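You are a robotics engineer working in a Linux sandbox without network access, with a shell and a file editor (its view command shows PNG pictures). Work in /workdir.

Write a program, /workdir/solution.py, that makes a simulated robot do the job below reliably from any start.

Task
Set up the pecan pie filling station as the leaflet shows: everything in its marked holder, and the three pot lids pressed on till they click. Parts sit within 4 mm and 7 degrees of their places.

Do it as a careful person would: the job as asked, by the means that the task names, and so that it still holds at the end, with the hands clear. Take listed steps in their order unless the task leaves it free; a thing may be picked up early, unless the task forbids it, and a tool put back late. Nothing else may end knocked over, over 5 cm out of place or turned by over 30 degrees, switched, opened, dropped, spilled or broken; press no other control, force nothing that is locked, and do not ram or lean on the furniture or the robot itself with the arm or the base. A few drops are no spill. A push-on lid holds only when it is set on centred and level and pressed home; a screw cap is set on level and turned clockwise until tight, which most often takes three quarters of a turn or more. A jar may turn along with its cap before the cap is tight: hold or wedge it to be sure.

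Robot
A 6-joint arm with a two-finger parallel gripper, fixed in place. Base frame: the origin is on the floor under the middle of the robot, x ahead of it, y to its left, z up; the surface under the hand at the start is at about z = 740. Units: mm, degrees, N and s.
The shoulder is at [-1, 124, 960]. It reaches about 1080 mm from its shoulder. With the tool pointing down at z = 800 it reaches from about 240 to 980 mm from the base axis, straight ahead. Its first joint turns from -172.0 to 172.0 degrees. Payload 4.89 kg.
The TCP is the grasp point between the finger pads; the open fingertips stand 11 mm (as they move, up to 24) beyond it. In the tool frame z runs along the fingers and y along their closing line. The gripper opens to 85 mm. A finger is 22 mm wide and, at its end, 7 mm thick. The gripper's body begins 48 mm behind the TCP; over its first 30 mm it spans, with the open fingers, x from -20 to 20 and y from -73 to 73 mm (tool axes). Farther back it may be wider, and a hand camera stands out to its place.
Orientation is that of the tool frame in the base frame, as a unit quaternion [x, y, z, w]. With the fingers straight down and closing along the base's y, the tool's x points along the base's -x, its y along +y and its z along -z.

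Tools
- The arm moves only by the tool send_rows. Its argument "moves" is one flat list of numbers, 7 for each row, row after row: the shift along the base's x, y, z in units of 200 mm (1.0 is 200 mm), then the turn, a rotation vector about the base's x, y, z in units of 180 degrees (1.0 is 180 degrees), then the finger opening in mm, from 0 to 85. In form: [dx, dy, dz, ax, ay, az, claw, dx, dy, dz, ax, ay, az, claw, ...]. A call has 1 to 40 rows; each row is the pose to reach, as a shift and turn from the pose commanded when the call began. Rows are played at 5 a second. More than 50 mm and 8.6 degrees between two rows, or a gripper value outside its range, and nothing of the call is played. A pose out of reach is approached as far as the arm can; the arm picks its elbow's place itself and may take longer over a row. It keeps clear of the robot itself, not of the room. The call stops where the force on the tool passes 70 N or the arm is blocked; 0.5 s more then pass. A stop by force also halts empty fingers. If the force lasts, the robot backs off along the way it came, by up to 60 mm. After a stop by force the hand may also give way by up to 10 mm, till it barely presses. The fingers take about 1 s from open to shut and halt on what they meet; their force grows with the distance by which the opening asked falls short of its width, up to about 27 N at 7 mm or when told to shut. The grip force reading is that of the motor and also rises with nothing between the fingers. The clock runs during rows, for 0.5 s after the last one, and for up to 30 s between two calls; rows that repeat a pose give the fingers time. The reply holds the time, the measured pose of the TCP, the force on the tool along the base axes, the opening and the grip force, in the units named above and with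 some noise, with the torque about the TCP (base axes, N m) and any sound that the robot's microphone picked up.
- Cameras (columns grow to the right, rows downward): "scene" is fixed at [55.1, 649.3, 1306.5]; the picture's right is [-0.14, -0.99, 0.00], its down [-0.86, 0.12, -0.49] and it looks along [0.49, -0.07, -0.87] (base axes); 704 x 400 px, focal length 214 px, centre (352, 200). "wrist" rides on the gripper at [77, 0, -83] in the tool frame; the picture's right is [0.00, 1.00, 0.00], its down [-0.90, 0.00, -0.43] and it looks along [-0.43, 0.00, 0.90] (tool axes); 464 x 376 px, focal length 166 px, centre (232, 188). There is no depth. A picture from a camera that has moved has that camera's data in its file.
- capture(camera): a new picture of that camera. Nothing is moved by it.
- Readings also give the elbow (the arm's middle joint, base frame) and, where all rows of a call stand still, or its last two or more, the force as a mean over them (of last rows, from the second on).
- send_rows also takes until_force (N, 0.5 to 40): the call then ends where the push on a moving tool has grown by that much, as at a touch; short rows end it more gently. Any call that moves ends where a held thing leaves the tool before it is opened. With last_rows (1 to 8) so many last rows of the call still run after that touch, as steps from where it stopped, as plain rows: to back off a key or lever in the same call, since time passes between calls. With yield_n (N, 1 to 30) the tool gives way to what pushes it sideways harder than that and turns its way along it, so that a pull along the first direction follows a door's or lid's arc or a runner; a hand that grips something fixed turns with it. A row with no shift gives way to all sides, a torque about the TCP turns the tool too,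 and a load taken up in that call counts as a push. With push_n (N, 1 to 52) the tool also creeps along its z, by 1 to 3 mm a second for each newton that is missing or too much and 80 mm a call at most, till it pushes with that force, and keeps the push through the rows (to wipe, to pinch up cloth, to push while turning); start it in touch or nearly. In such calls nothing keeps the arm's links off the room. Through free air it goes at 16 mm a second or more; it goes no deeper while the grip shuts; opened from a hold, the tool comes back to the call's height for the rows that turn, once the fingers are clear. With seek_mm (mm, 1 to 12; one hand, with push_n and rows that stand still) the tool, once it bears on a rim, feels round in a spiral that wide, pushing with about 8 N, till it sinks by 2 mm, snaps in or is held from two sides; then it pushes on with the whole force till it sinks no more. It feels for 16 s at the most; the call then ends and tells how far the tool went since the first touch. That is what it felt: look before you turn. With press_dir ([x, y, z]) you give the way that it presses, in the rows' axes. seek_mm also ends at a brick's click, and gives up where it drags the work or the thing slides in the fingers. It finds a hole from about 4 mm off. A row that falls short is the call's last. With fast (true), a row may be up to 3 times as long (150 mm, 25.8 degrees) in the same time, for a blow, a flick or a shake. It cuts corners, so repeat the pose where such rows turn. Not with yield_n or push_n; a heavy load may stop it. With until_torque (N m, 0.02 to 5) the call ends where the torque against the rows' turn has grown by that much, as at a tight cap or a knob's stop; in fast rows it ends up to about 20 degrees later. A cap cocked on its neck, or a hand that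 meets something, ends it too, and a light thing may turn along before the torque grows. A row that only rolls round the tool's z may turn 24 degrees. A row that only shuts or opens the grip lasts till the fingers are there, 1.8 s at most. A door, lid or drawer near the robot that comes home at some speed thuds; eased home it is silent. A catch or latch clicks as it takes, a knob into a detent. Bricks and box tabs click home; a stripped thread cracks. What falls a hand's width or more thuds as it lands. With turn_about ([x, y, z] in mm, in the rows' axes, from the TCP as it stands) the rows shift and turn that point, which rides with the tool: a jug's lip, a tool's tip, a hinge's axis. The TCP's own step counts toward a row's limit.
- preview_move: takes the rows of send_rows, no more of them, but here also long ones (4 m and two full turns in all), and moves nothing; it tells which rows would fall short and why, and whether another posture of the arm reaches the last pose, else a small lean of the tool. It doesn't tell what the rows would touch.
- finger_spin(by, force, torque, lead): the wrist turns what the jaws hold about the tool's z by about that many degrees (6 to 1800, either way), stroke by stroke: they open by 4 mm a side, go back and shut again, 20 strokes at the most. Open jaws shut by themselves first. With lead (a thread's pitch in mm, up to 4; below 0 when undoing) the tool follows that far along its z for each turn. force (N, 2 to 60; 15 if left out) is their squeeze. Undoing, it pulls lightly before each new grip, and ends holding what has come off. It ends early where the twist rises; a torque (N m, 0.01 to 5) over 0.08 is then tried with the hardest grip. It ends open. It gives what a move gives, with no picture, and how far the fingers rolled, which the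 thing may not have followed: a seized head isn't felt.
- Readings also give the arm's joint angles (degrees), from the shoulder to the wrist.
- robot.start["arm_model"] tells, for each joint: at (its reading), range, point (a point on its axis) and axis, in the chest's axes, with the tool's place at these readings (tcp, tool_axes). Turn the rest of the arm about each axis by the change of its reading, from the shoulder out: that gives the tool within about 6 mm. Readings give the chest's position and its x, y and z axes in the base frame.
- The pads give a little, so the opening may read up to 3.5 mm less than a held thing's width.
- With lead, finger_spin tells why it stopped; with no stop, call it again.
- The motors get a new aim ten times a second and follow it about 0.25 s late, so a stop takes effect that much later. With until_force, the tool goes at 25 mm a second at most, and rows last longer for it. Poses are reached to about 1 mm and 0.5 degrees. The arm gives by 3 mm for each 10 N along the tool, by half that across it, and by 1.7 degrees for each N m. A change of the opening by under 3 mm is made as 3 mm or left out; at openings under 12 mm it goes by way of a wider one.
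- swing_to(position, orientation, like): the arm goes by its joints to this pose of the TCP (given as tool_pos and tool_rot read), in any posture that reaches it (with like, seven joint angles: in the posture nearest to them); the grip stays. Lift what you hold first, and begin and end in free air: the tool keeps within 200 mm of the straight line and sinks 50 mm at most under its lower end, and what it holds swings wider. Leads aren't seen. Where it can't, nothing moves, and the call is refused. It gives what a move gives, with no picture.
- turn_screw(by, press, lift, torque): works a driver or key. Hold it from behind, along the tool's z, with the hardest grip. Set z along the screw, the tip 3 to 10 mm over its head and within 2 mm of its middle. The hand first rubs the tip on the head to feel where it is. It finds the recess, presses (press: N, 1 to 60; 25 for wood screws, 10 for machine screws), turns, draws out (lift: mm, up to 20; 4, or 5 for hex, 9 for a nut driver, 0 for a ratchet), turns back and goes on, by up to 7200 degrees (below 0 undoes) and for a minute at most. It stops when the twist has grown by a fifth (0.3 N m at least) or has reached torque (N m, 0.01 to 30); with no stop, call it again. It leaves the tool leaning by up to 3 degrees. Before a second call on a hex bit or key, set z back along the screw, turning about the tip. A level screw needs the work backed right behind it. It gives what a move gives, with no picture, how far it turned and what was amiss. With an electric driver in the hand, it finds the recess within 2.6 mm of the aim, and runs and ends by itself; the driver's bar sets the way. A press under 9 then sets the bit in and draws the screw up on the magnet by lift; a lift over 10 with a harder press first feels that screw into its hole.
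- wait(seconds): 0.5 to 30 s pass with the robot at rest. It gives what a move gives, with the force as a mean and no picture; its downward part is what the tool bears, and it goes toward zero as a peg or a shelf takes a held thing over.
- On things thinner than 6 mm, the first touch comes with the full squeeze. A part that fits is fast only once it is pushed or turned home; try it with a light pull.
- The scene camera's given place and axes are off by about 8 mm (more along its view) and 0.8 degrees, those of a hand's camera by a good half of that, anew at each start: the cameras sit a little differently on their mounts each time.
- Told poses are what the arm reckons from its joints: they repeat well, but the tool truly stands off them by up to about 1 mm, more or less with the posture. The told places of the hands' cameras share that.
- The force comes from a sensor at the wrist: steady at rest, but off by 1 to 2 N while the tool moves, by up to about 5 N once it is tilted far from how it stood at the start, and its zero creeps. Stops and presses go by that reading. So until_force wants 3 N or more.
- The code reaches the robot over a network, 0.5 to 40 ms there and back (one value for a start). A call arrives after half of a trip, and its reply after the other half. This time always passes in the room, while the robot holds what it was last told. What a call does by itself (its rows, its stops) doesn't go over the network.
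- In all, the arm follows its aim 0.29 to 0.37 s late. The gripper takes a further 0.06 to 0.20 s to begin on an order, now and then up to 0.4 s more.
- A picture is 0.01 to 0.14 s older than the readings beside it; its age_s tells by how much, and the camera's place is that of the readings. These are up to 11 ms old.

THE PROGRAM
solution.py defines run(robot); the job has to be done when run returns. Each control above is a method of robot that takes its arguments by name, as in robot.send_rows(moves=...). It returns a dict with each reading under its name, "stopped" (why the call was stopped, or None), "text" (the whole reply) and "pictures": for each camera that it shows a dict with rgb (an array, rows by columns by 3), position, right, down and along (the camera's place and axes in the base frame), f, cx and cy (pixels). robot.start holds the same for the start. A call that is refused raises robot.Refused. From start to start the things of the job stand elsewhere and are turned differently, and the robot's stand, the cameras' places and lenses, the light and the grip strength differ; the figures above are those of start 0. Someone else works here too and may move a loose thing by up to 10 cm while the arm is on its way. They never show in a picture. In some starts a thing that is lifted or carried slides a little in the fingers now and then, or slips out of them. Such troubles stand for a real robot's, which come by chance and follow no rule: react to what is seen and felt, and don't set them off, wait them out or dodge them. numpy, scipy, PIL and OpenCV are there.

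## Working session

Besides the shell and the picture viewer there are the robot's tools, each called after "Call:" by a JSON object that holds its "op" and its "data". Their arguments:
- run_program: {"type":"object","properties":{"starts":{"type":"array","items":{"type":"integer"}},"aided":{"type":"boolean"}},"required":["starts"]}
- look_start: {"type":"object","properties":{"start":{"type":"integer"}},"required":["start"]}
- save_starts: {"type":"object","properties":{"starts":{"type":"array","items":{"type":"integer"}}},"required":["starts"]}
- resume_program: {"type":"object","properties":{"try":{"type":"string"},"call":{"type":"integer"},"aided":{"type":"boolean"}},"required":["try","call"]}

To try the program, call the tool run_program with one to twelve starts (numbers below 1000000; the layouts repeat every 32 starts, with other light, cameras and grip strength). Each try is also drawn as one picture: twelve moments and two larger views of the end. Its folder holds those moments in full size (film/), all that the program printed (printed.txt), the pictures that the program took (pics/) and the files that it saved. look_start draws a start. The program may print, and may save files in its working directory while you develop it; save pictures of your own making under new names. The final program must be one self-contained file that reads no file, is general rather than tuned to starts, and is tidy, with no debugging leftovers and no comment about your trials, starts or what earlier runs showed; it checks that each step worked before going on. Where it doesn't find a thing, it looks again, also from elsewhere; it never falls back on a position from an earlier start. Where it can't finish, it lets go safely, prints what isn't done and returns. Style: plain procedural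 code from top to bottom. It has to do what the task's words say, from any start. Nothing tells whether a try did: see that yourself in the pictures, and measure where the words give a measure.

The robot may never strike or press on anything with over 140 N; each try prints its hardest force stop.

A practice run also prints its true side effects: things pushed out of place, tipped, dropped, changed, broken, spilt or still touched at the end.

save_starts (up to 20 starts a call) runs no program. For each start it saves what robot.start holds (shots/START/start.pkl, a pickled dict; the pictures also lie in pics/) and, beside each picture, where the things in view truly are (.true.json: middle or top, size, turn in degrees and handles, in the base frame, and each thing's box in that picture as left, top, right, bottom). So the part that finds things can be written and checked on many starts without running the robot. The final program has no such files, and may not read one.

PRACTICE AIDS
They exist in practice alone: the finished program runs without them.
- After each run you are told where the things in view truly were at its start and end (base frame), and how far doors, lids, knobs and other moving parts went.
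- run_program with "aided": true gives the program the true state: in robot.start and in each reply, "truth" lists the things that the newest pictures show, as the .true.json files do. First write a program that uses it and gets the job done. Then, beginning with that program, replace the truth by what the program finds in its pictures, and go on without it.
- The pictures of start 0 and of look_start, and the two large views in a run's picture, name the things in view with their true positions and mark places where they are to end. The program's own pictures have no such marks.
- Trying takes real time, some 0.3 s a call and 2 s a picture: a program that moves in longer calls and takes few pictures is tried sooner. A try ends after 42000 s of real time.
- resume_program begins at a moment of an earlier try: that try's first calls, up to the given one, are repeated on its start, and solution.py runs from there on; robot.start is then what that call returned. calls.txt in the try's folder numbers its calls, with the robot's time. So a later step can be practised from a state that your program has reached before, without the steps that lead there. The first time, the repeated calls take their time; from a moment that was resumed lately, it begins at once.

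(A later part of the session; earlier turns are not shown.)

View /workdir/view/mont0.png

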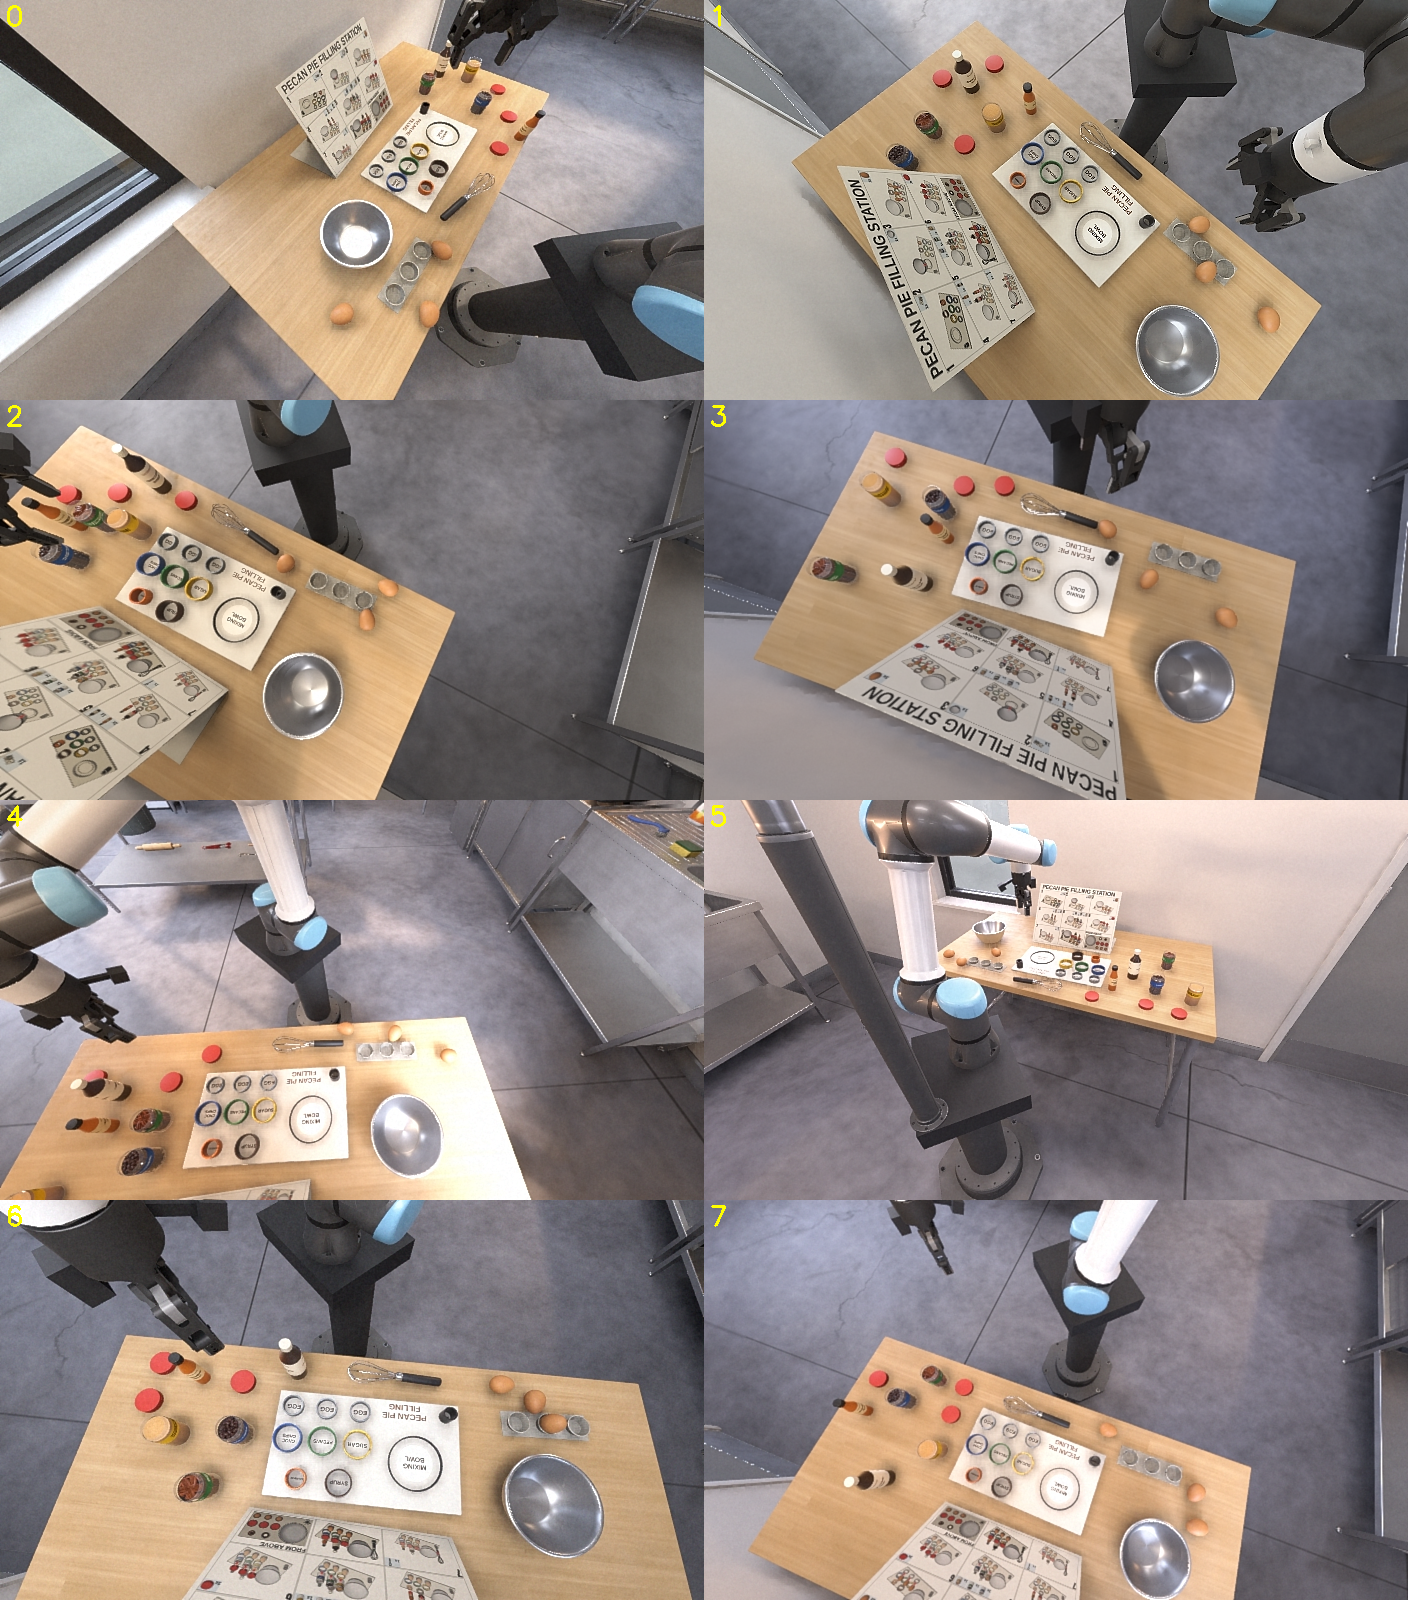

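View /workdir/view/mont1.png

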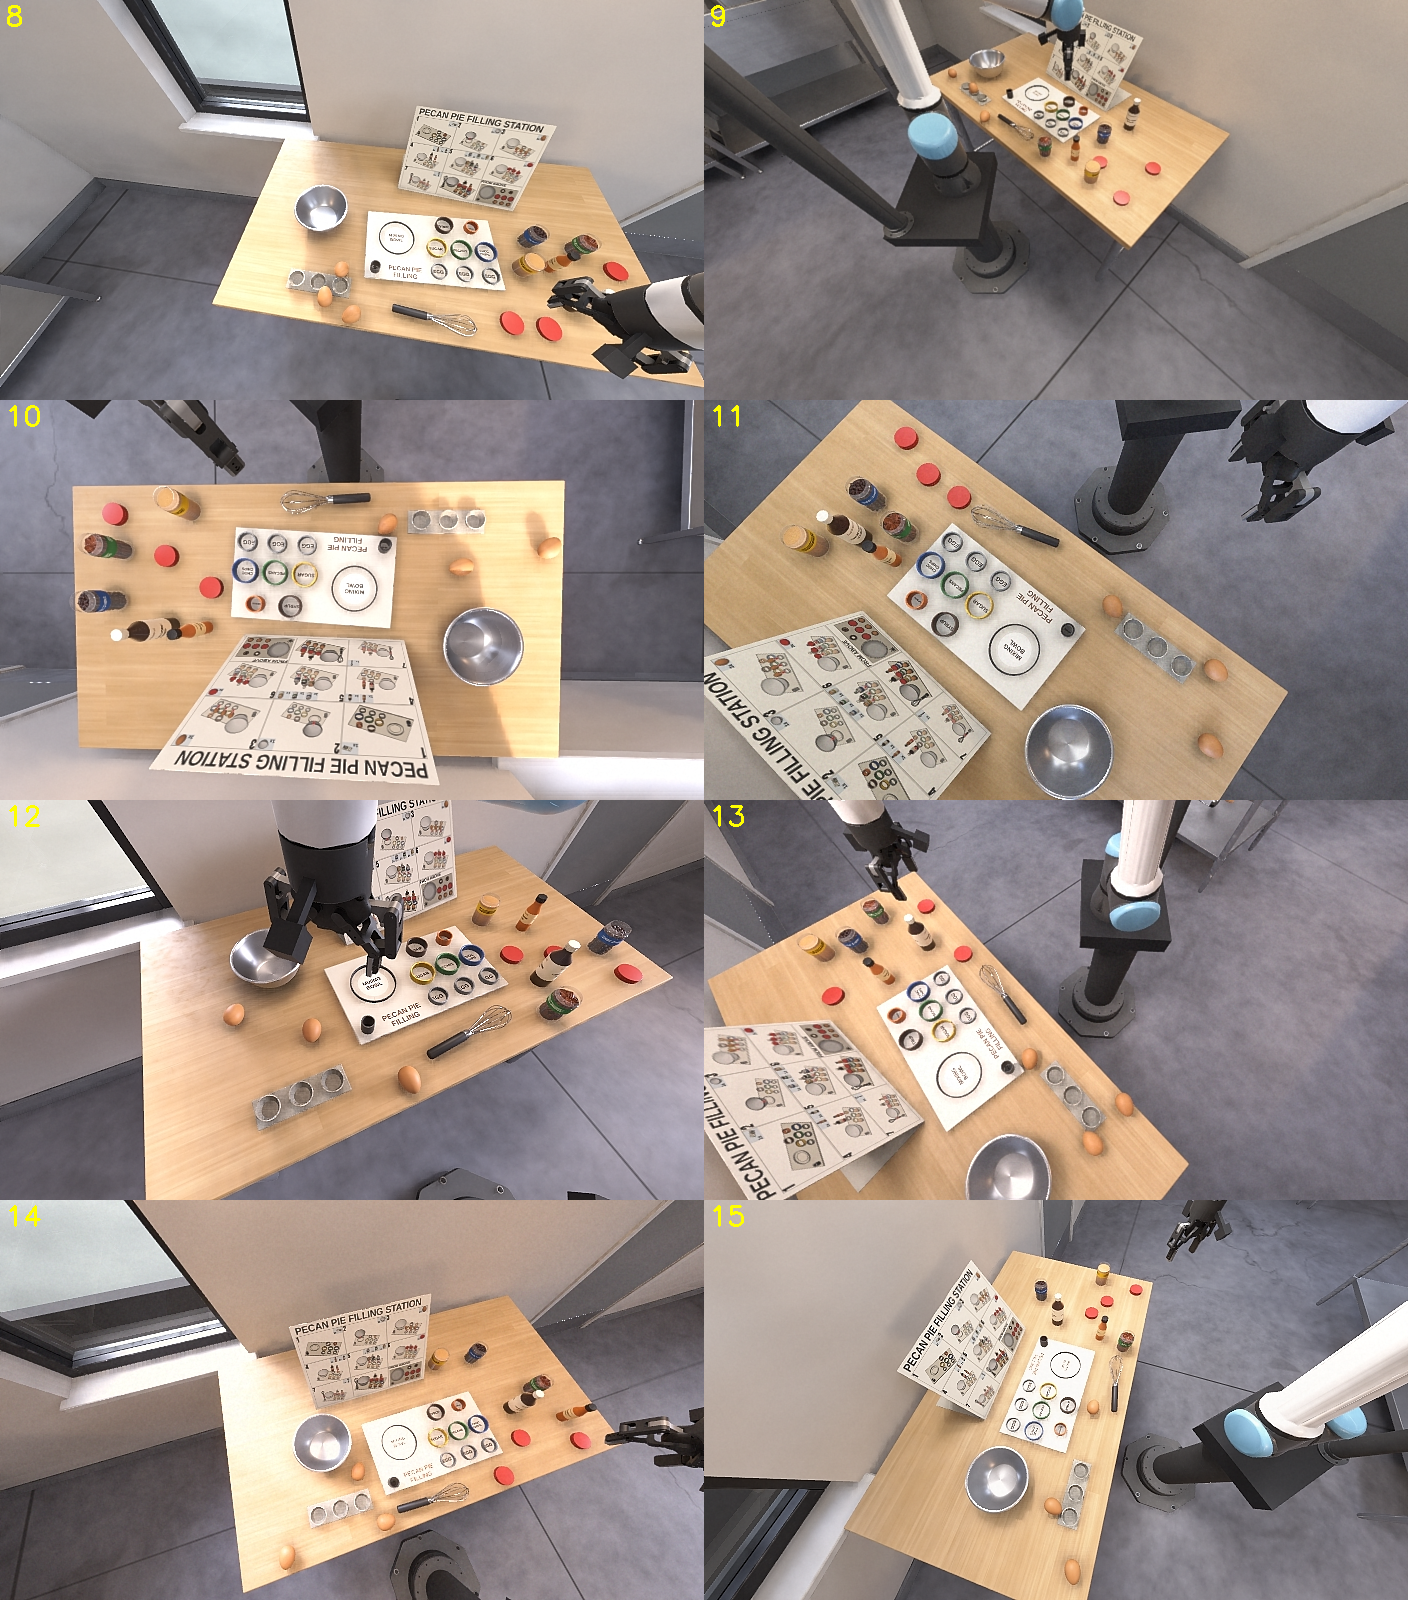

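View /workdir/view/mont2.png

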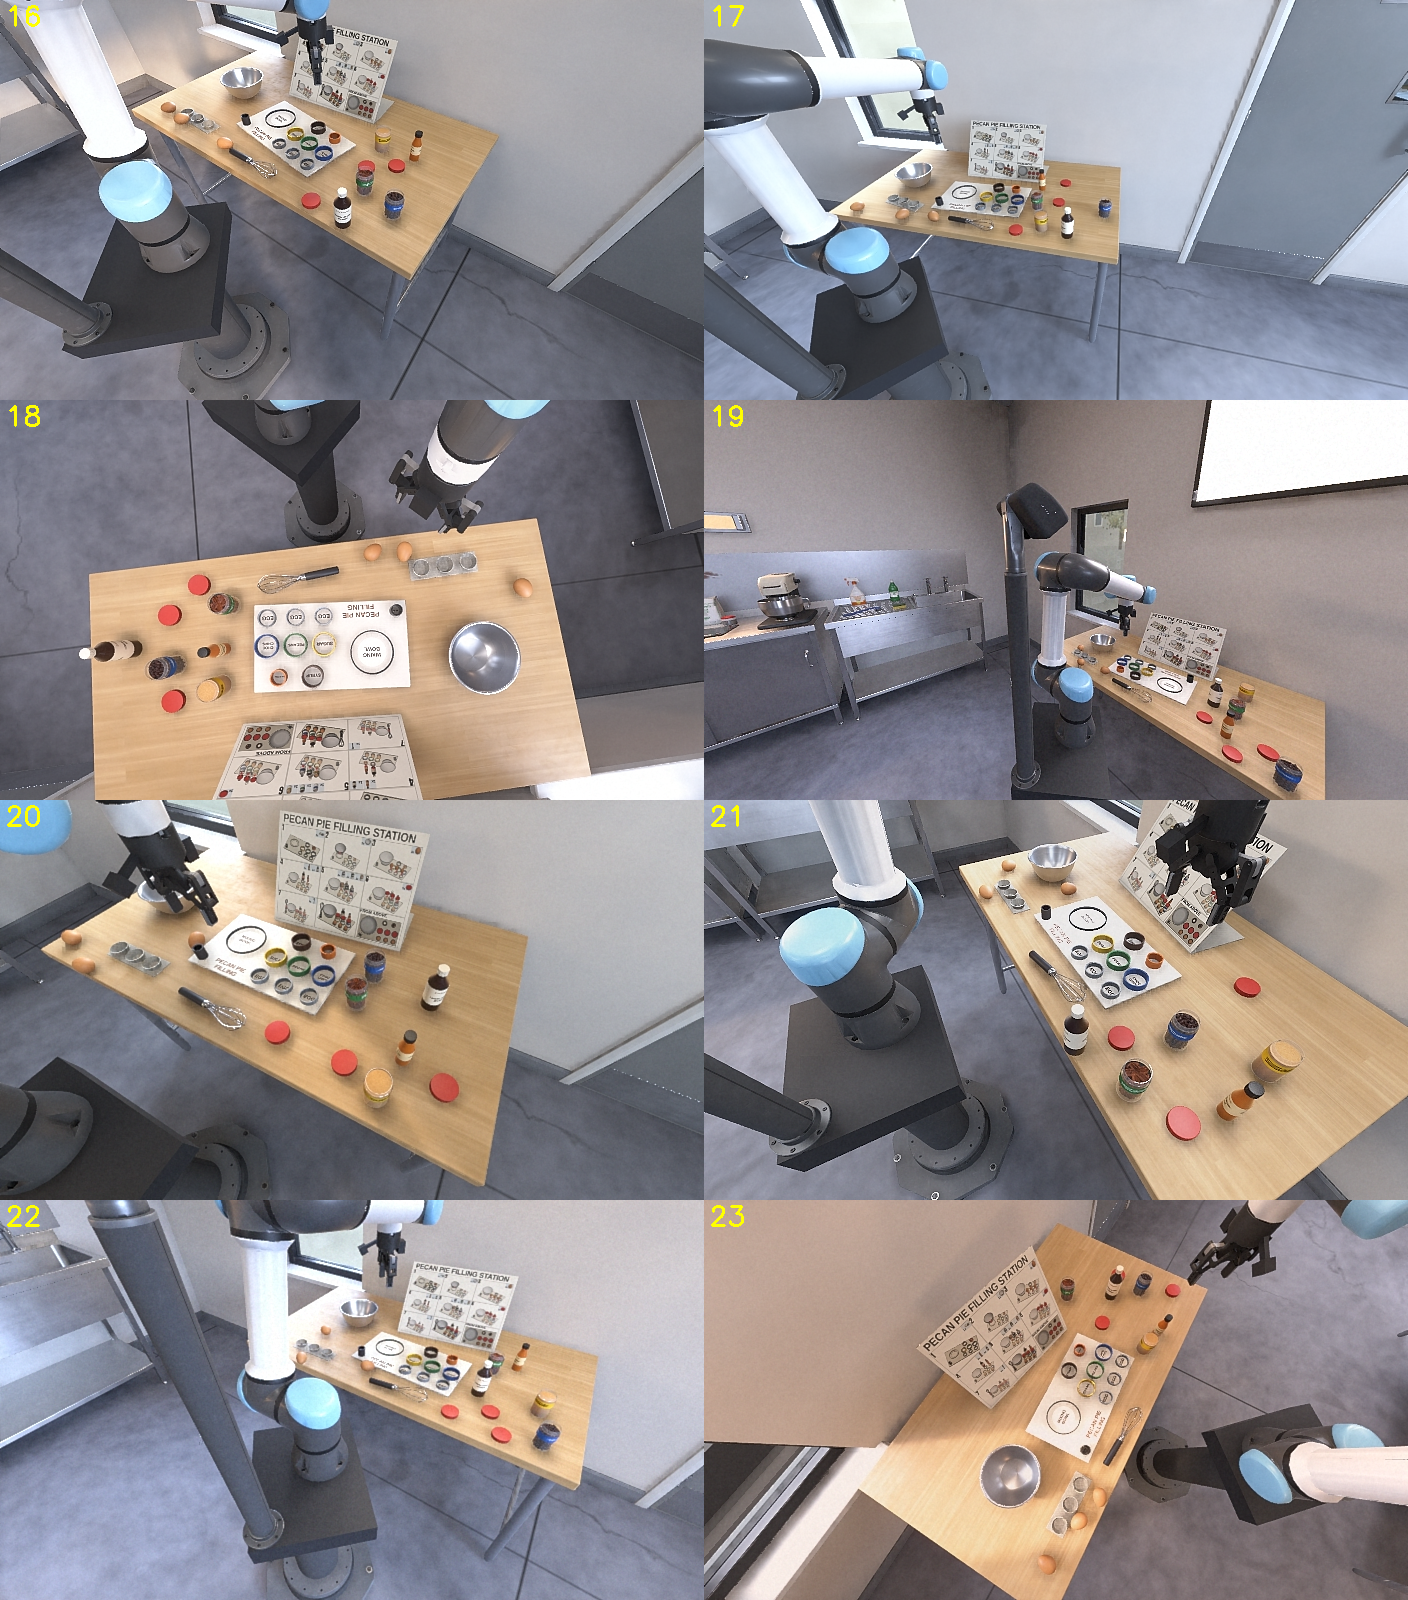

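View /workdir/view/mont3.png

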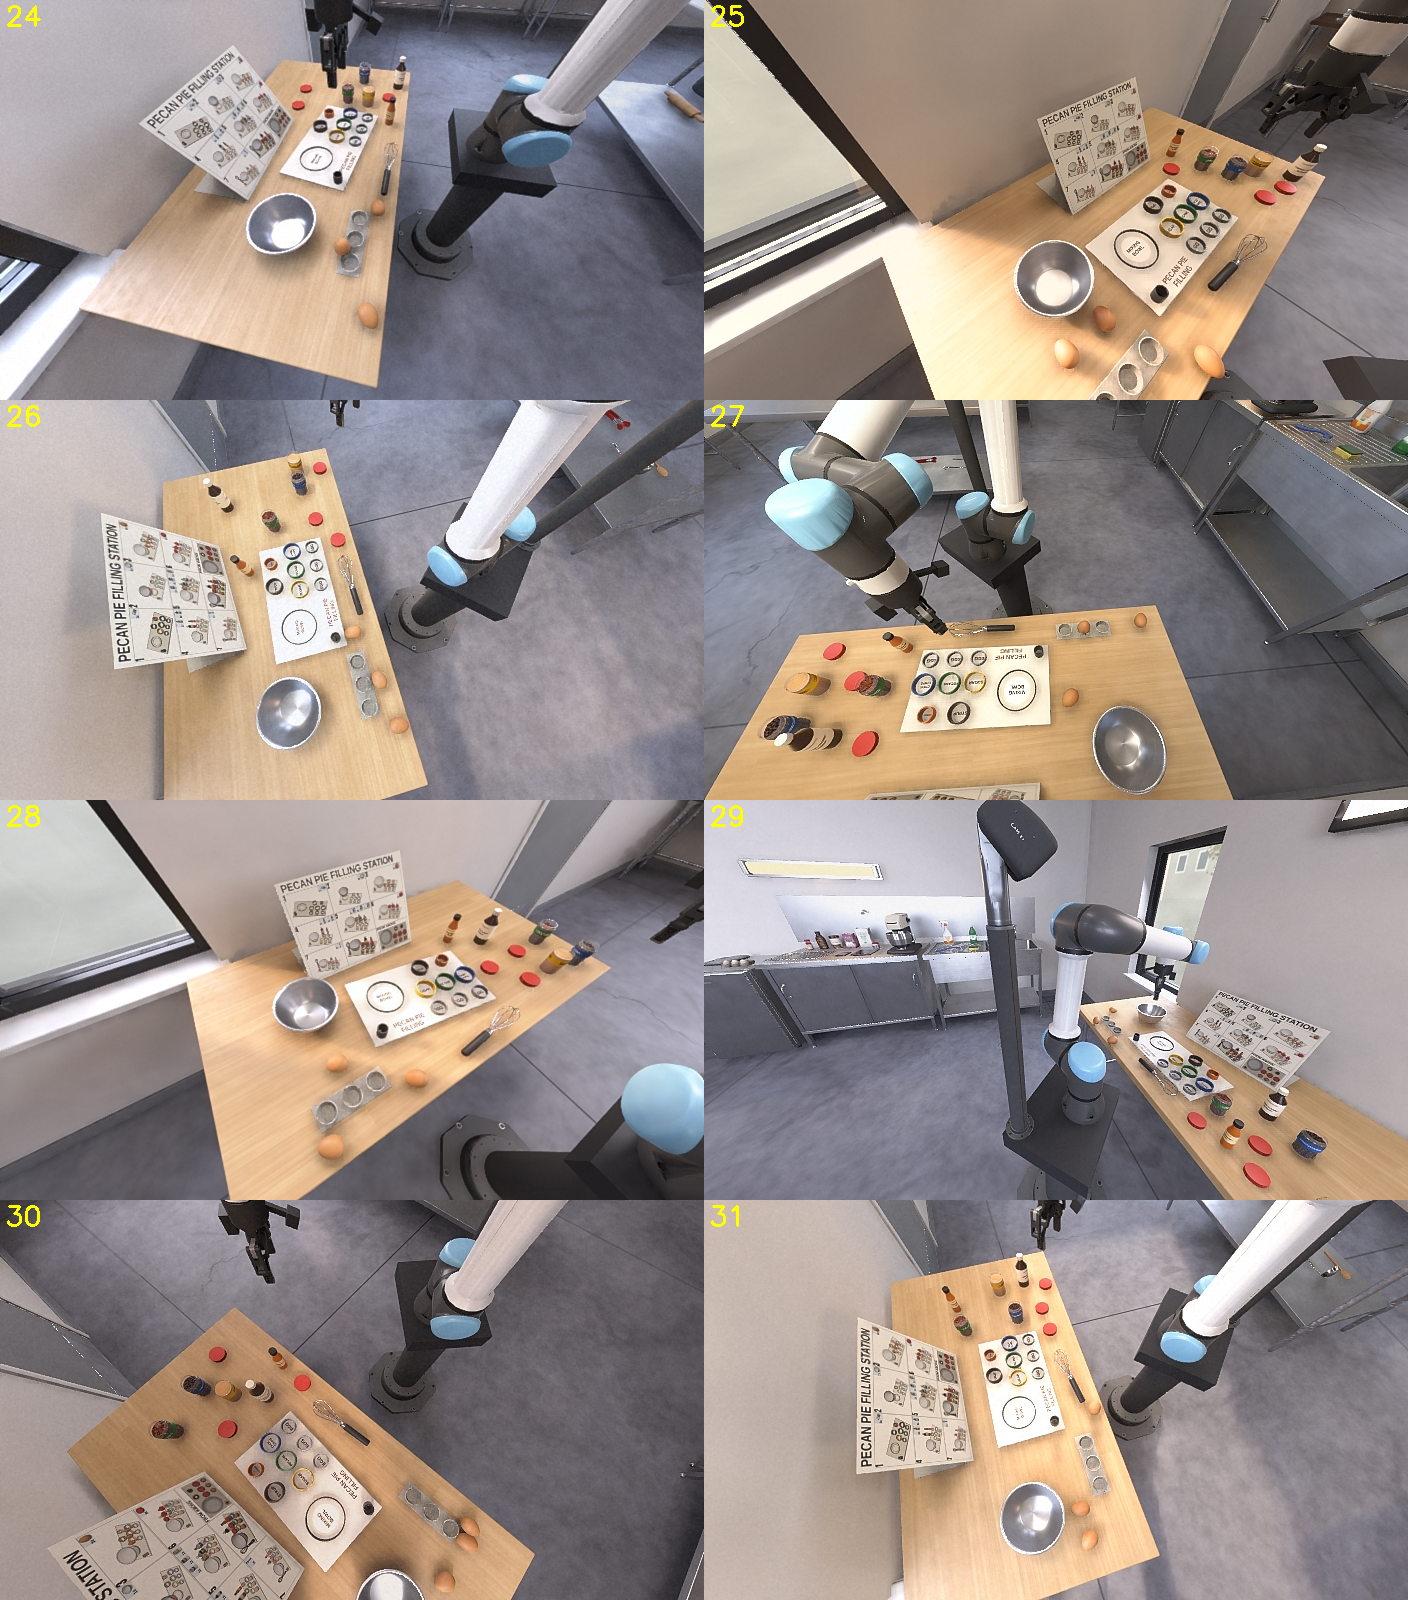

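```bash
cd /workdir && cat > dev/lay.py <<'E'
import pickle, numpy as np, json
from PIL import Image, ImageDraw
W=Image.new('RGB',(1600,1600),'white'); D=ImageDraw.Draw(W)
for s in range(32):
    t=json.load(open(f'shots/{s}/pics/000_scene.true.json'))['things']
    t2=json.load(open(f'shots/{s}/pics/000_wrist.true.json'))['things']
    r=[(x['name'][:5],round(np.hypot(x['centre'][0]-60,x['centre'][1])),round(np.degrees(np.arctan2(x['centre'][1],x['centre'][0]-60)))) for x in t if x['name'] not in('leaflet',)]
    print(s,'rmin',min(r,key=lambda a:a[1]),'rmax',max(r,key=lambda a:a[1]),'ang',min(a[2] for a in r),max(a[2] for a in r),'eggs',[(x['centre'][2],x['tilt']) for x in t if 'brown' in x['name']],'wh',[(x['yaw'],x['tilt'],x['centre'][2]) for x in t if 'whisk' in x['name']])
    if s==1: print([x for x in t if 'flat' in x['name']])
E
python3 dev/lay.py; python3 - <<'E'
import json
S={}
for s in range(32):
    for x in json.load(open(f'/workdir/shots/{s}/pics/000_scene.true.json'))['things']:
        S.setdefault(x['name'],set()).add((tuple(x['size']),tuple(k for k in x if k!='box')))
for k,v in S.items(): print(k,v)
E
```

```text
0 rmin ('short', 373, 44) rmax ('corn ', 910, 9) ang -6 93 eggs [(759.0, 98), (760.0, 104), (761.0, 82)] wh [(-58.0, 86, 759.0)]
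1 rmin ('short', 369, 59) rmax ('choco', 832, 24) ang 1 102 eggs [(762.0, 78), (762.0, 74), (760.0, 89)] wh [(-45.0, 86, 759.0)]
[{'name': 'egg flat', 'centre': [32.0, 597.0, 749.0], 'size': [195.0, 60.0, 19.0], 'yaw': -44.0, 'tilt': 0, 'foot_top_z': [740.0, 759.0], 'box': [459, 218, 534, 286]}]
2 rmin ('short', 322, 57) rmax ('small', 741, 81) ang 0 106 eggs [(759.0, 98), (760.0, 115), (761.0, 87)] wh [(-52.0, 86, 759.0)]
3 rmin ('pot l', 356, 35) rmax ('small', 888, 83) ang -2 96 eggs [(759.0, 98), (759.0, 98), (760.0, 89)] wh [(-44.0, 86, 759.0)]
4 rmin ('short', 429, 57) rmax ('sugar', 922, 11) ang -3 93 eggs [(760.0, 104), (759.0, 98), (759.0, 105)] wh [(-46.0, 86, 759.0)]
5 rmin ('short', 442, 45) rmax ('pecan', 940, 13) ang -6 90 eggs [(760.0, 104), (760.0, 95), (760.0, 89)] wh [(-44.0, 86, 759.0)]
6 rmin ('corn ', 356, 38) rmax ('small', 773, 84) ang -1 99 eggs [(759.0, 98), (772.0, 2), (759.0, 98)] wh [(-46.0, 86, 759.0)]
7 rmin ('short', 473, 46) rmax ('corn ', 882, 22) ang 1 90 eggs [(759.0, 98), (759.0, 98), (760.0, 107)] wh [(-45.0, 86, 759.0)]
8 rmin ('pot l', 478, 38) rmax ('small', 901, 81) ang 14 90 eggs [(765.0, 51), (759.0, 98), (762.0, 81)] wh [(-51.0, 86, 759.0)]
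9 rmin ('pecan', 338, 31) rmax ('small', 748, 91) ang -4 106 eggs [(759.0, 98), (772.0, 2), (759.0, 98)] wh [(-45.0, 86, 759.0)]
10 rmin ('short', 353, 51) rmax ('small', 813, 75) ang -9 96 eggs [(759.0, 98), (759.0, 98), (760.0, 89)] wh [(-40.0, 86, 759.0)]
11 rmin ('short', 531, 40) rmax ('sugar', 951, 20) ang 5 91 eggs [(759.0, 98), (759.0, 98), (760.0, 89)] wh [(-27.0, 86, 759.0)]
12 rmin ('brown', 475, 67) rmax ('small', 913, 68) ang -2 83 eggs [(759.0, 98), (759.0, 98), (760.0, 89)] wh [(-41.0, 86, 759.0)]
13 rmin ('short', 462, 44) rmax ('sugar', 945, 13) ang 0 92 eggs [(759.0, 98), (760.0, 104), (760.0, 89)] wh [(-49.0, 86, 759.0)]
14 rmin ('pot l', 462, 27) rmax ('choco', 902, 28) ang 0 96 eggs [(759.0, 98), (759.0, 98), (760.0, 98)] wh [(-48.0, 86, 759.0)]
15 rmin ('short', 468, 37) rmax ('choco', 952, 21) ang -6 94 eggs [(759.0, 98), (759.0, 98), (759.0, 98)] wh [(-34.0, 86, 759.0)]
16 rmin ('pot l', 366, 22) rmax ('small', 833, 82) ang 5 104 eggs [(761.0, 88), (759.0, 98), (760.0, 89)] wh [(-47.0, 86, 759.0)]
17 rmin ('short', 409, 39) rmax ('pot l', 897, 20) ang -1 97 eggs [(760.0, 89), (759.0, 98), (760.0, 89)] wh [(-52.0, 86, 759.0)]
18 rmin ('brown', 441, 72) rmax ('small', 830, 76) ang 5 92 eggs [(760.0, 98), (759.0, 98), (760.0, 89)] wh [(-39.0, 86, 759.0)]
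19 rmin ('short', 416, 48) rmax ('sugar', 873, 21) ang -7 87 eggs [(760.0, 98), (759.0, 98), (759.0, 98)] wh [(-48.0, 86, 759.0)]
20 rmin ('short', 346, -4) rmax ('corn ', 789, -39) ang -55 57 eggs [(759.0, 98), (759.0, 98), (760.0, 104)] wh [(-94.0, 86, 759.0)]
21 rmin ('short', 397, -2) rmax ('pot l', 854, -18) ang -45 50 eggs [(759.0, 98), (759.0, 98), (759.0, 105)] wh [(-81.0, 86, 759.0)]
22 rmin ('short', 409, 42) rmax ('bourb', 859, 21) ang -4 92 eggs [(759.0, 98), (759.0, 98), (759.0, 105)] wh [(-43.0, 86, 759.0)]
23 rmin ('short', 436, 68) rmax ('pecan', 867, 30) ang 0 100 eggs [(759.0, 98), (759.0, 98), (760.0, 89)] wh [(-48.0, 86, 759.0)]
24 rmin ('short', 344, 20) rmax ('pot l', 830, -23) ang -52 61 eggs [(772.0, 0), (759.0, 98), (759.0, 98)] wh [(-90.0, 86, 759.0)]
25 rmin ('short', 375, 36) rmax ('bourb', 815, 19) ang -11 84 eggs [(759.0, 98), (760.0, 104), (760.0, 104)] wh [(-50.0, 86, 759.0)]
26 rmin ('short', 406, 40) rmax ('corn ', 944, 13) ang -11 93 eggs [(759.0, 98), (759.0, 98), (760.0, 89)] wh [(-43.0, 86, 759.0)]
27 rmin ('short', 345, 43) rmax ('small', 824, 74) ang -8 102 eggs [(759.0, 98), (772.0, 2), (760.0, 89)] wh [(-46.0, 86, 759.0)]
28 rmin ('short', 384, 4) rmax ('small', 825, 32) ang -47 55 eggs [(760.0, 89), (759.0, 98), (760.0, 89)] wh [(-85.0, 86, 759.0)]
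29 rmin ('short', 387, 55) rmax ('small', 835, 81) ang 1 104 eggs [(759.0, 98), (759.0, 98), (760.0, 89)] wh [(-45.0, 86, 759.0)]
30 rmin ('short', 528, 46) rmax ('pecan', 973, 22) ang 7 89 eggs [(760.0, 89), (759.0, 98), (759.0, 98)] wh [(-41.0, 86, 759.0)]
31 rmin ('brown', 418, 69) rmax ('bourb', 896, 17) ang -3 90 eggs [(759.0, 98), (759.0, 98), (760.0, 100)] wh [(-37.0, 86, 759.0)]
filling station tray {((420.0, 236.0, 46.0), ('name', 'centre', 'size', 'yaw', 'tilt', 'foot_top_z'))}
small mixing bowl {((169.0, 169.0, 76.0), ('name', 'centre', 'size', 'yaw', 'tilt', 'foot_top_z'))}
brown egg {((43.0, 43.0, 57.0), ('name', 'centre', 'size', 'yaw', 'tilt', 'foot_top_z'))}
sugar pot {((54.0, 54.0, 84.0), ('name', 'centre', 'size', 'yaw', 'tilt', 'foot_top_z'))}
pecan pot {((54.0, 54.0, 84.0), ('name', 'centre', 'size', 'yaw', 'tilt', 'foot_top_z'))}
chocolate chip pot {((54.0, 54.0, 84.0), ('name', 'centre', 'size', 'yaw', 'tilt', 'foot_top_z'))}
corn syrup bottle {((48.0, 48.0, 135.0), ('name', 'centre', 'size', 'yaw', 'tilt', 'foot_top_z'))}
bourbon bottle {((34.0, 34.0, 112.0), ('name', 'centre', 'size', 'yaw', 'tilt', 'foot_top_z'))}
short whisk {((52.0, 52.0, 227.0), ('name', 'centre', 'size', 'yaw', 'tilt', 'foot_top_z'))}
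pot lid {((59.0, 59.0, 14.0), ('name', 'centre', 'size', 'yaw', 'tilt', 'foot_top_z'))}
leaflet {((420.0, 193.0, 265.0), ('name', 'centre', 'size', 'yaw', 'tilt', 'foot_top_z'))}
egg flat {((195.0, 60.0, 19.0), ('name', 'centre', 'size', 'yaw', 'tilt', 'foot_top_z'))}
```

```bash
cd /workdir && cat > dev/base.py <<'E'
import numpy as np, cv2, pickle, json
from scipy.spatial.transform import Rotation as Rot

class Arm:
    def __init__(s, robot):
        s.r = robot; s.last = robot.start
        s.p = np.array(s.last['tool_pos'], float); s.R = Rot.from_quat(s.last['tool_rot']); s.claw = 85.0
    def go(s, p=None, R=None, claw=None, step=48., turn=8.2, **kw):
        p = s.p if p is None else np.array(p, float); R = s.R if R is None else R
        claw = s.claw if claw is None else claw
        d = p - s.p; rv = (R * s.R.inv()).as_rotvec()
        n = max(1, int(np.ceil(max(np.linalg.norm(d) / step, np.degrees(np.linalg.norm(rv)) / turn))))
        rows = []
        for i in range(1, n + 1):
            rows += list(d * i / n / 200) + list(rv * i / n / np.pi) + [claw]
        s.last = s.r.send_rows(moves=[float(x) for x in rows], **kw)
        s.claw = claw
        s.p, s.R = p, R
        if s.last['stopped']:
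            s.p = np.array(s.last['tool_pos']); s.R = Rot.from_quat(s.last['tool_rot'])
        return s.last
def down(yaw, pitch=0):
    return Rot.from_euler('z', yaw, degrees=True) * Rot.from_euler('y', -pitch, degrees=True) * Rot.from_quat([0, 1, 0, 0])
CAM = np.array([77., 0, -83])
def thing(t, n): return [x for x in t if n in x['name']]
E
cat dev/base.py > solution.py; cat >> solution.py <<'E'
def run(robot):
    a = Arm(robot); T = robot.start['truth']
    print(T)
    L = thing(T, 'leaflet')[0]; c = np.array(L['centre']); yaw = L['yaw'] + 90
    u = np.array([np.cos(np.radians(yaw)), np.sin(np.radians(yaw)), 0]); v = np.array([-u[1], u[0], 0]); z = np.array([0, 0, 1.])
    a.go(a.p + [0, 0, 100])
    R = down(yaw, 35)
    def look(cam, R):
        r = a.go(cam - R.apply(CAM), R); print(r['text']); print(r['pictures'].keys()); robot.capture(camera='wrist')
    look(c - 330 * u + 130 * z, R)
    for dz, du in ((130, -215), (70, -235)):
        for dv in (130, 0, -130):
            look(c + du * u + dv * v + dz * z, R)
    tr = np.array(thing(T, 'tray')[0]['centre'])
    a.go(tr + [-60,0,200])
    R = down(0, -25)
    look(tr + [0, 0, 260], R)
    look(tr + [0, 100, 170], R)
    look(tr + [0, -100, 170], R)
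    R = down(0, 0)
    look(tr + [-130, -100, 170], R)
    look(tr + [-130, 120, 170], R)
E
```

```text
(no output)
```

Call:
{"op": "run_program", "data": {"starts": [20], "aided": true}}

```text
start 20: the program ran to its end; ended at 27 s after 26 calls; force stops 0; side effects: none; picture: runs/004_start20/film.png
truly, at the start (base frame, mm): filling station tray middle [620.0, -48.0, 763.0], turned -90.0 degrees; small mixing bowl middle [684.0, 395.0, 778.0], turned -161.0 degrees; brown egg middle [353.0, 391.0, 759.0], turned -171.0 degrees; brown egg middle [409.0, 532.0, 759.0], turned 169.0 degrees; brown egg middle [565.0, 185.0, 760.0], turned -52.0 degrees; sugar pot middle [399.0, -469.0, 782.0], turned 139.0 degrees; pecan pot middle [589.0, -330.0, 782.0], turned 21.0 degrees; chocolate chip pot middle [689.0, -334.0, 782.0], turned 2.0 degrees; corn syrup bottle middle [670.0, -500.0, 807.0], turned -41.0 degrees; bourbon bottle middle [497.0, -490.0, 796.0], turned 14.0 degrees; short whisk middle [405.0, -23.0, 759.0], turned -94.0 degrees; pot lid middle [425.0, -205.0, 747.0], turned -69.0 degrees; pot lid middle [473.0, -589.0, 747.0], turned 164.0 degrees; pot lid middle [429.0, -380.0, 747.0], turned -174.0 degrees; egg flat middle [445.0, 300.0, 749.0], turned -90.0 degrees; leaflet middle [883.0, -145.0, 873.0], turned -84.0 degrees
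truly, at the end (base frame, mm): filling station tray middle [620.0, -48.0, 763.0], turned -90.0 degrees; small mixing bowl middle [684.0, 395.0, 778.0], turned -161.0 degrees; brown egg middle [353.0, 391.0, 759.0], turned -171.0 degrees; brown egg middle [409.0, 532.0, 759.0], turned 169.0 degrees; brown egg middle [565.0, 185.0, 760.0], turned -52.0 degrees; sugar pot middle [399.0, -469.0, 782.0], turned 139.0 degrees; pecan pot middle [589.0, -330.0, 782.0], turned 21.0 degrees; chocolate chip pot middle [689.0, -334.0, 782.0], turned 2.0 degrees; corn syrup bottle middle [670.0, -500.0, 807.0], turned -41.0 degrees; bourbon bottle middle [497.0, -490.0, 796.0], turned 14.0 degrees; short whisk middle [405.0, -23.0, 759.0], turned -94.0 degrees; pot lid middle [425.0, -205.0, 747.0], turned -69.0 degrees; pot lid middle [473.0, -589.0, 747.0], turned 164.0 degrees; pot lid middle [429.0, -380.0, 747.0], turned -174.0 degrees; egg flat middle [445.0, 300.0, 749.0], turned -90.0 degrees; leaflet middle [883.0, -145.0, 873.0], turned -84.0 degrees
[0.06, -0.11, 0.03]
opening: 85.2
grip_force: 0.0
joint angles: [-39.7, 33.7, 0.0, 94.1, 153.9, 65.4, -40.3]
elbow: [245.9, -144.8, 1314.1]
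joints allow a turn about the tool's z of: [210.0, -130.0]
chest position: [-0.1, -0.2, 959.9]
chest axes: [[1.0, -0.0001, 0.0], [0.0001, 1.0, 0.0], [0.0, 0.0, 1.0]]
dict_keys([])
time: 21.0
tool_pos: [655.0, -48.8, 915.2]
tool_rot: [0.0, 0.976, 0.002, -0.217]
wrist_force: [0.7, 0.9, 0.1]
ft_torque: [-0.14, 0.05, 0.06]
opening: 85.2
grip_force: 0.0
joint angles: [-15.1, 32.7, 0.0, 78.5, 86.9, 96.1, -13.8]
elbow: [283.9, -52.9, 1316.9]
joints allow a turn about the tool's z of: [180.0, -160.0]
chest position: [-0.1, -0.1, 959.9]
chest axes: [[1.0, 0.0, 0.0], [0.0, 1.0, 0.0], [0.0, 0.0, 1.0]]
dict_keys([])
time: 22.3
tool_pos: [654.3, 51.5, 824.8]
tool_rot: [-0.001, 0.976, 0.001, -0.218]
wrist_force: [1.3, 0.7, -0.5]
ft_torque: [-0.08, 0.15, 0.06]
opening: 85.2
grip_force: 0.1
joint angles: [-6.9, 38.3, 0.0, 83.7, 97.0, 92.8, -6.3]
elbow: [321.9, -24.0, 1294.2]
joints allow a turn about the tool's z of: [180.0, -160.0]
chest position: [-0.1, -0.1, 959.9]
chest axes: [[1.0, 0.0001, 0.0], [-0.0001, 1.0, 0.0], [0.0, 0.0, 1.0]]
dict_keys([])
time: 24.0
tool_pos: [655.1, -148.7, 825.5]
tool_rot: [0.0, 0.976, 0.003, -0.217]
wrist_force: [1.4, 1.1, 0.4]
ft_torque: [-0.14, 0.15, 0.09]
opening: 85.2
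grip_force: 0.1
joint angles: [-23.0, 39.9, 0.0, 81.0, 97.5, 99.2, -21.0]
elbow: [313.9, -100.0, 1285.9]
joints allow a turn about the tool's z of: [190.0, -150.0]
chest position: [-0.1, -0.2, 959.9]
chest axes: [[1.0, -0.0001, 0.0], [0.0001, 1.0, 0.0], [0.0, 0.0, 1.0]]
dict_keys([])
time: 25.5
tool_pos: [567.3, -147.7, 850.2]
tool_rot: [0.0, 1.0, 0.0, 0.001]
wrist_force: [1.0, 0.1, 0.0]
ft_torque: [0.01, 0.14, -0.01]
opening: 85.2
grip_force: 0.0
joint angles: [-31.0, 17.7, 0.0, 116.4, 134.2, 90.0, -30.9]
elbow: [174.0, -61.1, 1365.2]
joints allow a turn about the tool's z of: [200.0, -140.0]
chest position: [-0.2, 0.0, 959.9]
chest axes: [[1.0, 0.0, 0.0], [0.0, 1.0, 0.0], [0.0, 0.0, 1.0]]
dict_keys([])
time: 27.2
tool_pos: [567.2, 72.1, 850.1]
tool_rot: [0.001, 1.0, -0.002, 0.0]
wrist_force: [-0.5, -0.2, 0.5]
ft_torque: [0.06, -0.08, -0.01]
opening: 85.2
grip_force: 0.0
joint angles: [-7.0, 15.9, 0.0, 118.9, 134.8, 90.2, -6.9]
elbow: [177.0, -6.9, 1368.8]
joints allow a turn about the tool's z of: [180.0, -160.0]
chest position: [-0.1, -0.1, 959.9]
chest axes: [[1.0, 0.0001, 0.0], [-0.0001, 1.0, 0.0], [0.0, 0.0, 1.0]]
dict_keys([])
```

```bash
cd /workdir && ls runs/004_start20 runs/004_start20/pics; cat runs/004_start20/calls.txt | head; head -c 3000 runs/004_start20/printed.txt | tail -c 600; cat > dev/m.py <<'E'
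import sys, cv2, numpy as np
# m.py out cols scale files...
out, cols, sc = sys.argv[1], int(sys.argv[2]), float(sys.argv[3])
ims=[]
for f in sys.argv[4:]:
    im=cv2.imread(f); im=cv2.resize(im,None,fx=sc,fy=sc,interpolation=cv2.INTER_CUBIC if sc>1 else cv2.INTER_AREA)
    cv2.putText(im,f.split('/')[-1][:-4],(3,14),0,0.5,(0,255,255),1); ims.append(im)
h=max(i.shape[0] for i in ims); w=max(i.shape[1] for i in ims)
rows=(len(ims)+cols-1)//cols
M=np.zeros((rows*h,cols*w,3),np.uint8)
for k,im in enumerate(ims): M[k//cols*h:k//cols*h+im.shape[0],k%cols*w:k%cols*w+im.shape[1]]=im
cv2.imwrite(out,M)
E
python3 dev/m.py view/a.png 3 1 $(ls runs/004_start20/pics/*wrist.png | tail -n +2)
```

```text
runs/004_start20:
calls.txt
film
film.png
pics
printed.txt
solution.py

runs/004_start20/pics:
000_scene.json
000_scene.png
000_wrist.json
000_wrist.png
003_wrist.json
003_wrist.png
006_wrist.json
006_wrist.png
008_wrist.json
008_wrist.png
010_wrist.json
010_wrist.png
013_wrist.json
013_wrist.png
015_wrist.json
015_wrist.png
017_wrist.json
017_wrist.png
021_wrist.json
021_wrist.png
023_wrist.json
023_wrist.png
026_wrist.json
026_wrist.png
028_wrist.json
028_wrist.png
030_wrist.json
030_wrist.png
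1 1.3 s send_rows
2 3.2 s send_rows
3 3.2 s capture
4 5.6 s send_rows
5 5.6 s capture
6 7.8 s send_rows
7 7.9 s capture
8 9.2 s send_rows
9 9.2 s capture
10 12.0 s send_rows
orque: [0.03, -0.13, 0.02]
opening: 85.2
grip_force: 0.1
joint angles: [-37.0, 11.8, 0.0, 116.7, 155.4, 66.9, -37.5]
elbow: [132.9, -47.1, 1375.9]
joints allow a turn about the tool's z of: [210.0, -130.0]
chest position: [-0.0, -0.2, 959.9]
chest axes: [[1.0, 0.0, 0.0], [0.0, 1.0, 0.0001], [0.0, -0.0001, 1.0]]
dict_keys([])
time: 5.6
tool_pos: [765.1, -27.8, 979.5]
tool_rot: [-0.052, 0.952, 0.016, 0.302]
wrist_force: [-1.0, -1.1, 0.6]
ft_torque: [0.12, -0.05, 0.05]
opening: 85.2
grip_force: 0.0
joint angles: [-18.0, 21.1, 0.0, 105.4, 159.3, 76.3, -20.2]
elbow: [208.1, -41.0, 1355.9]
joints al
```

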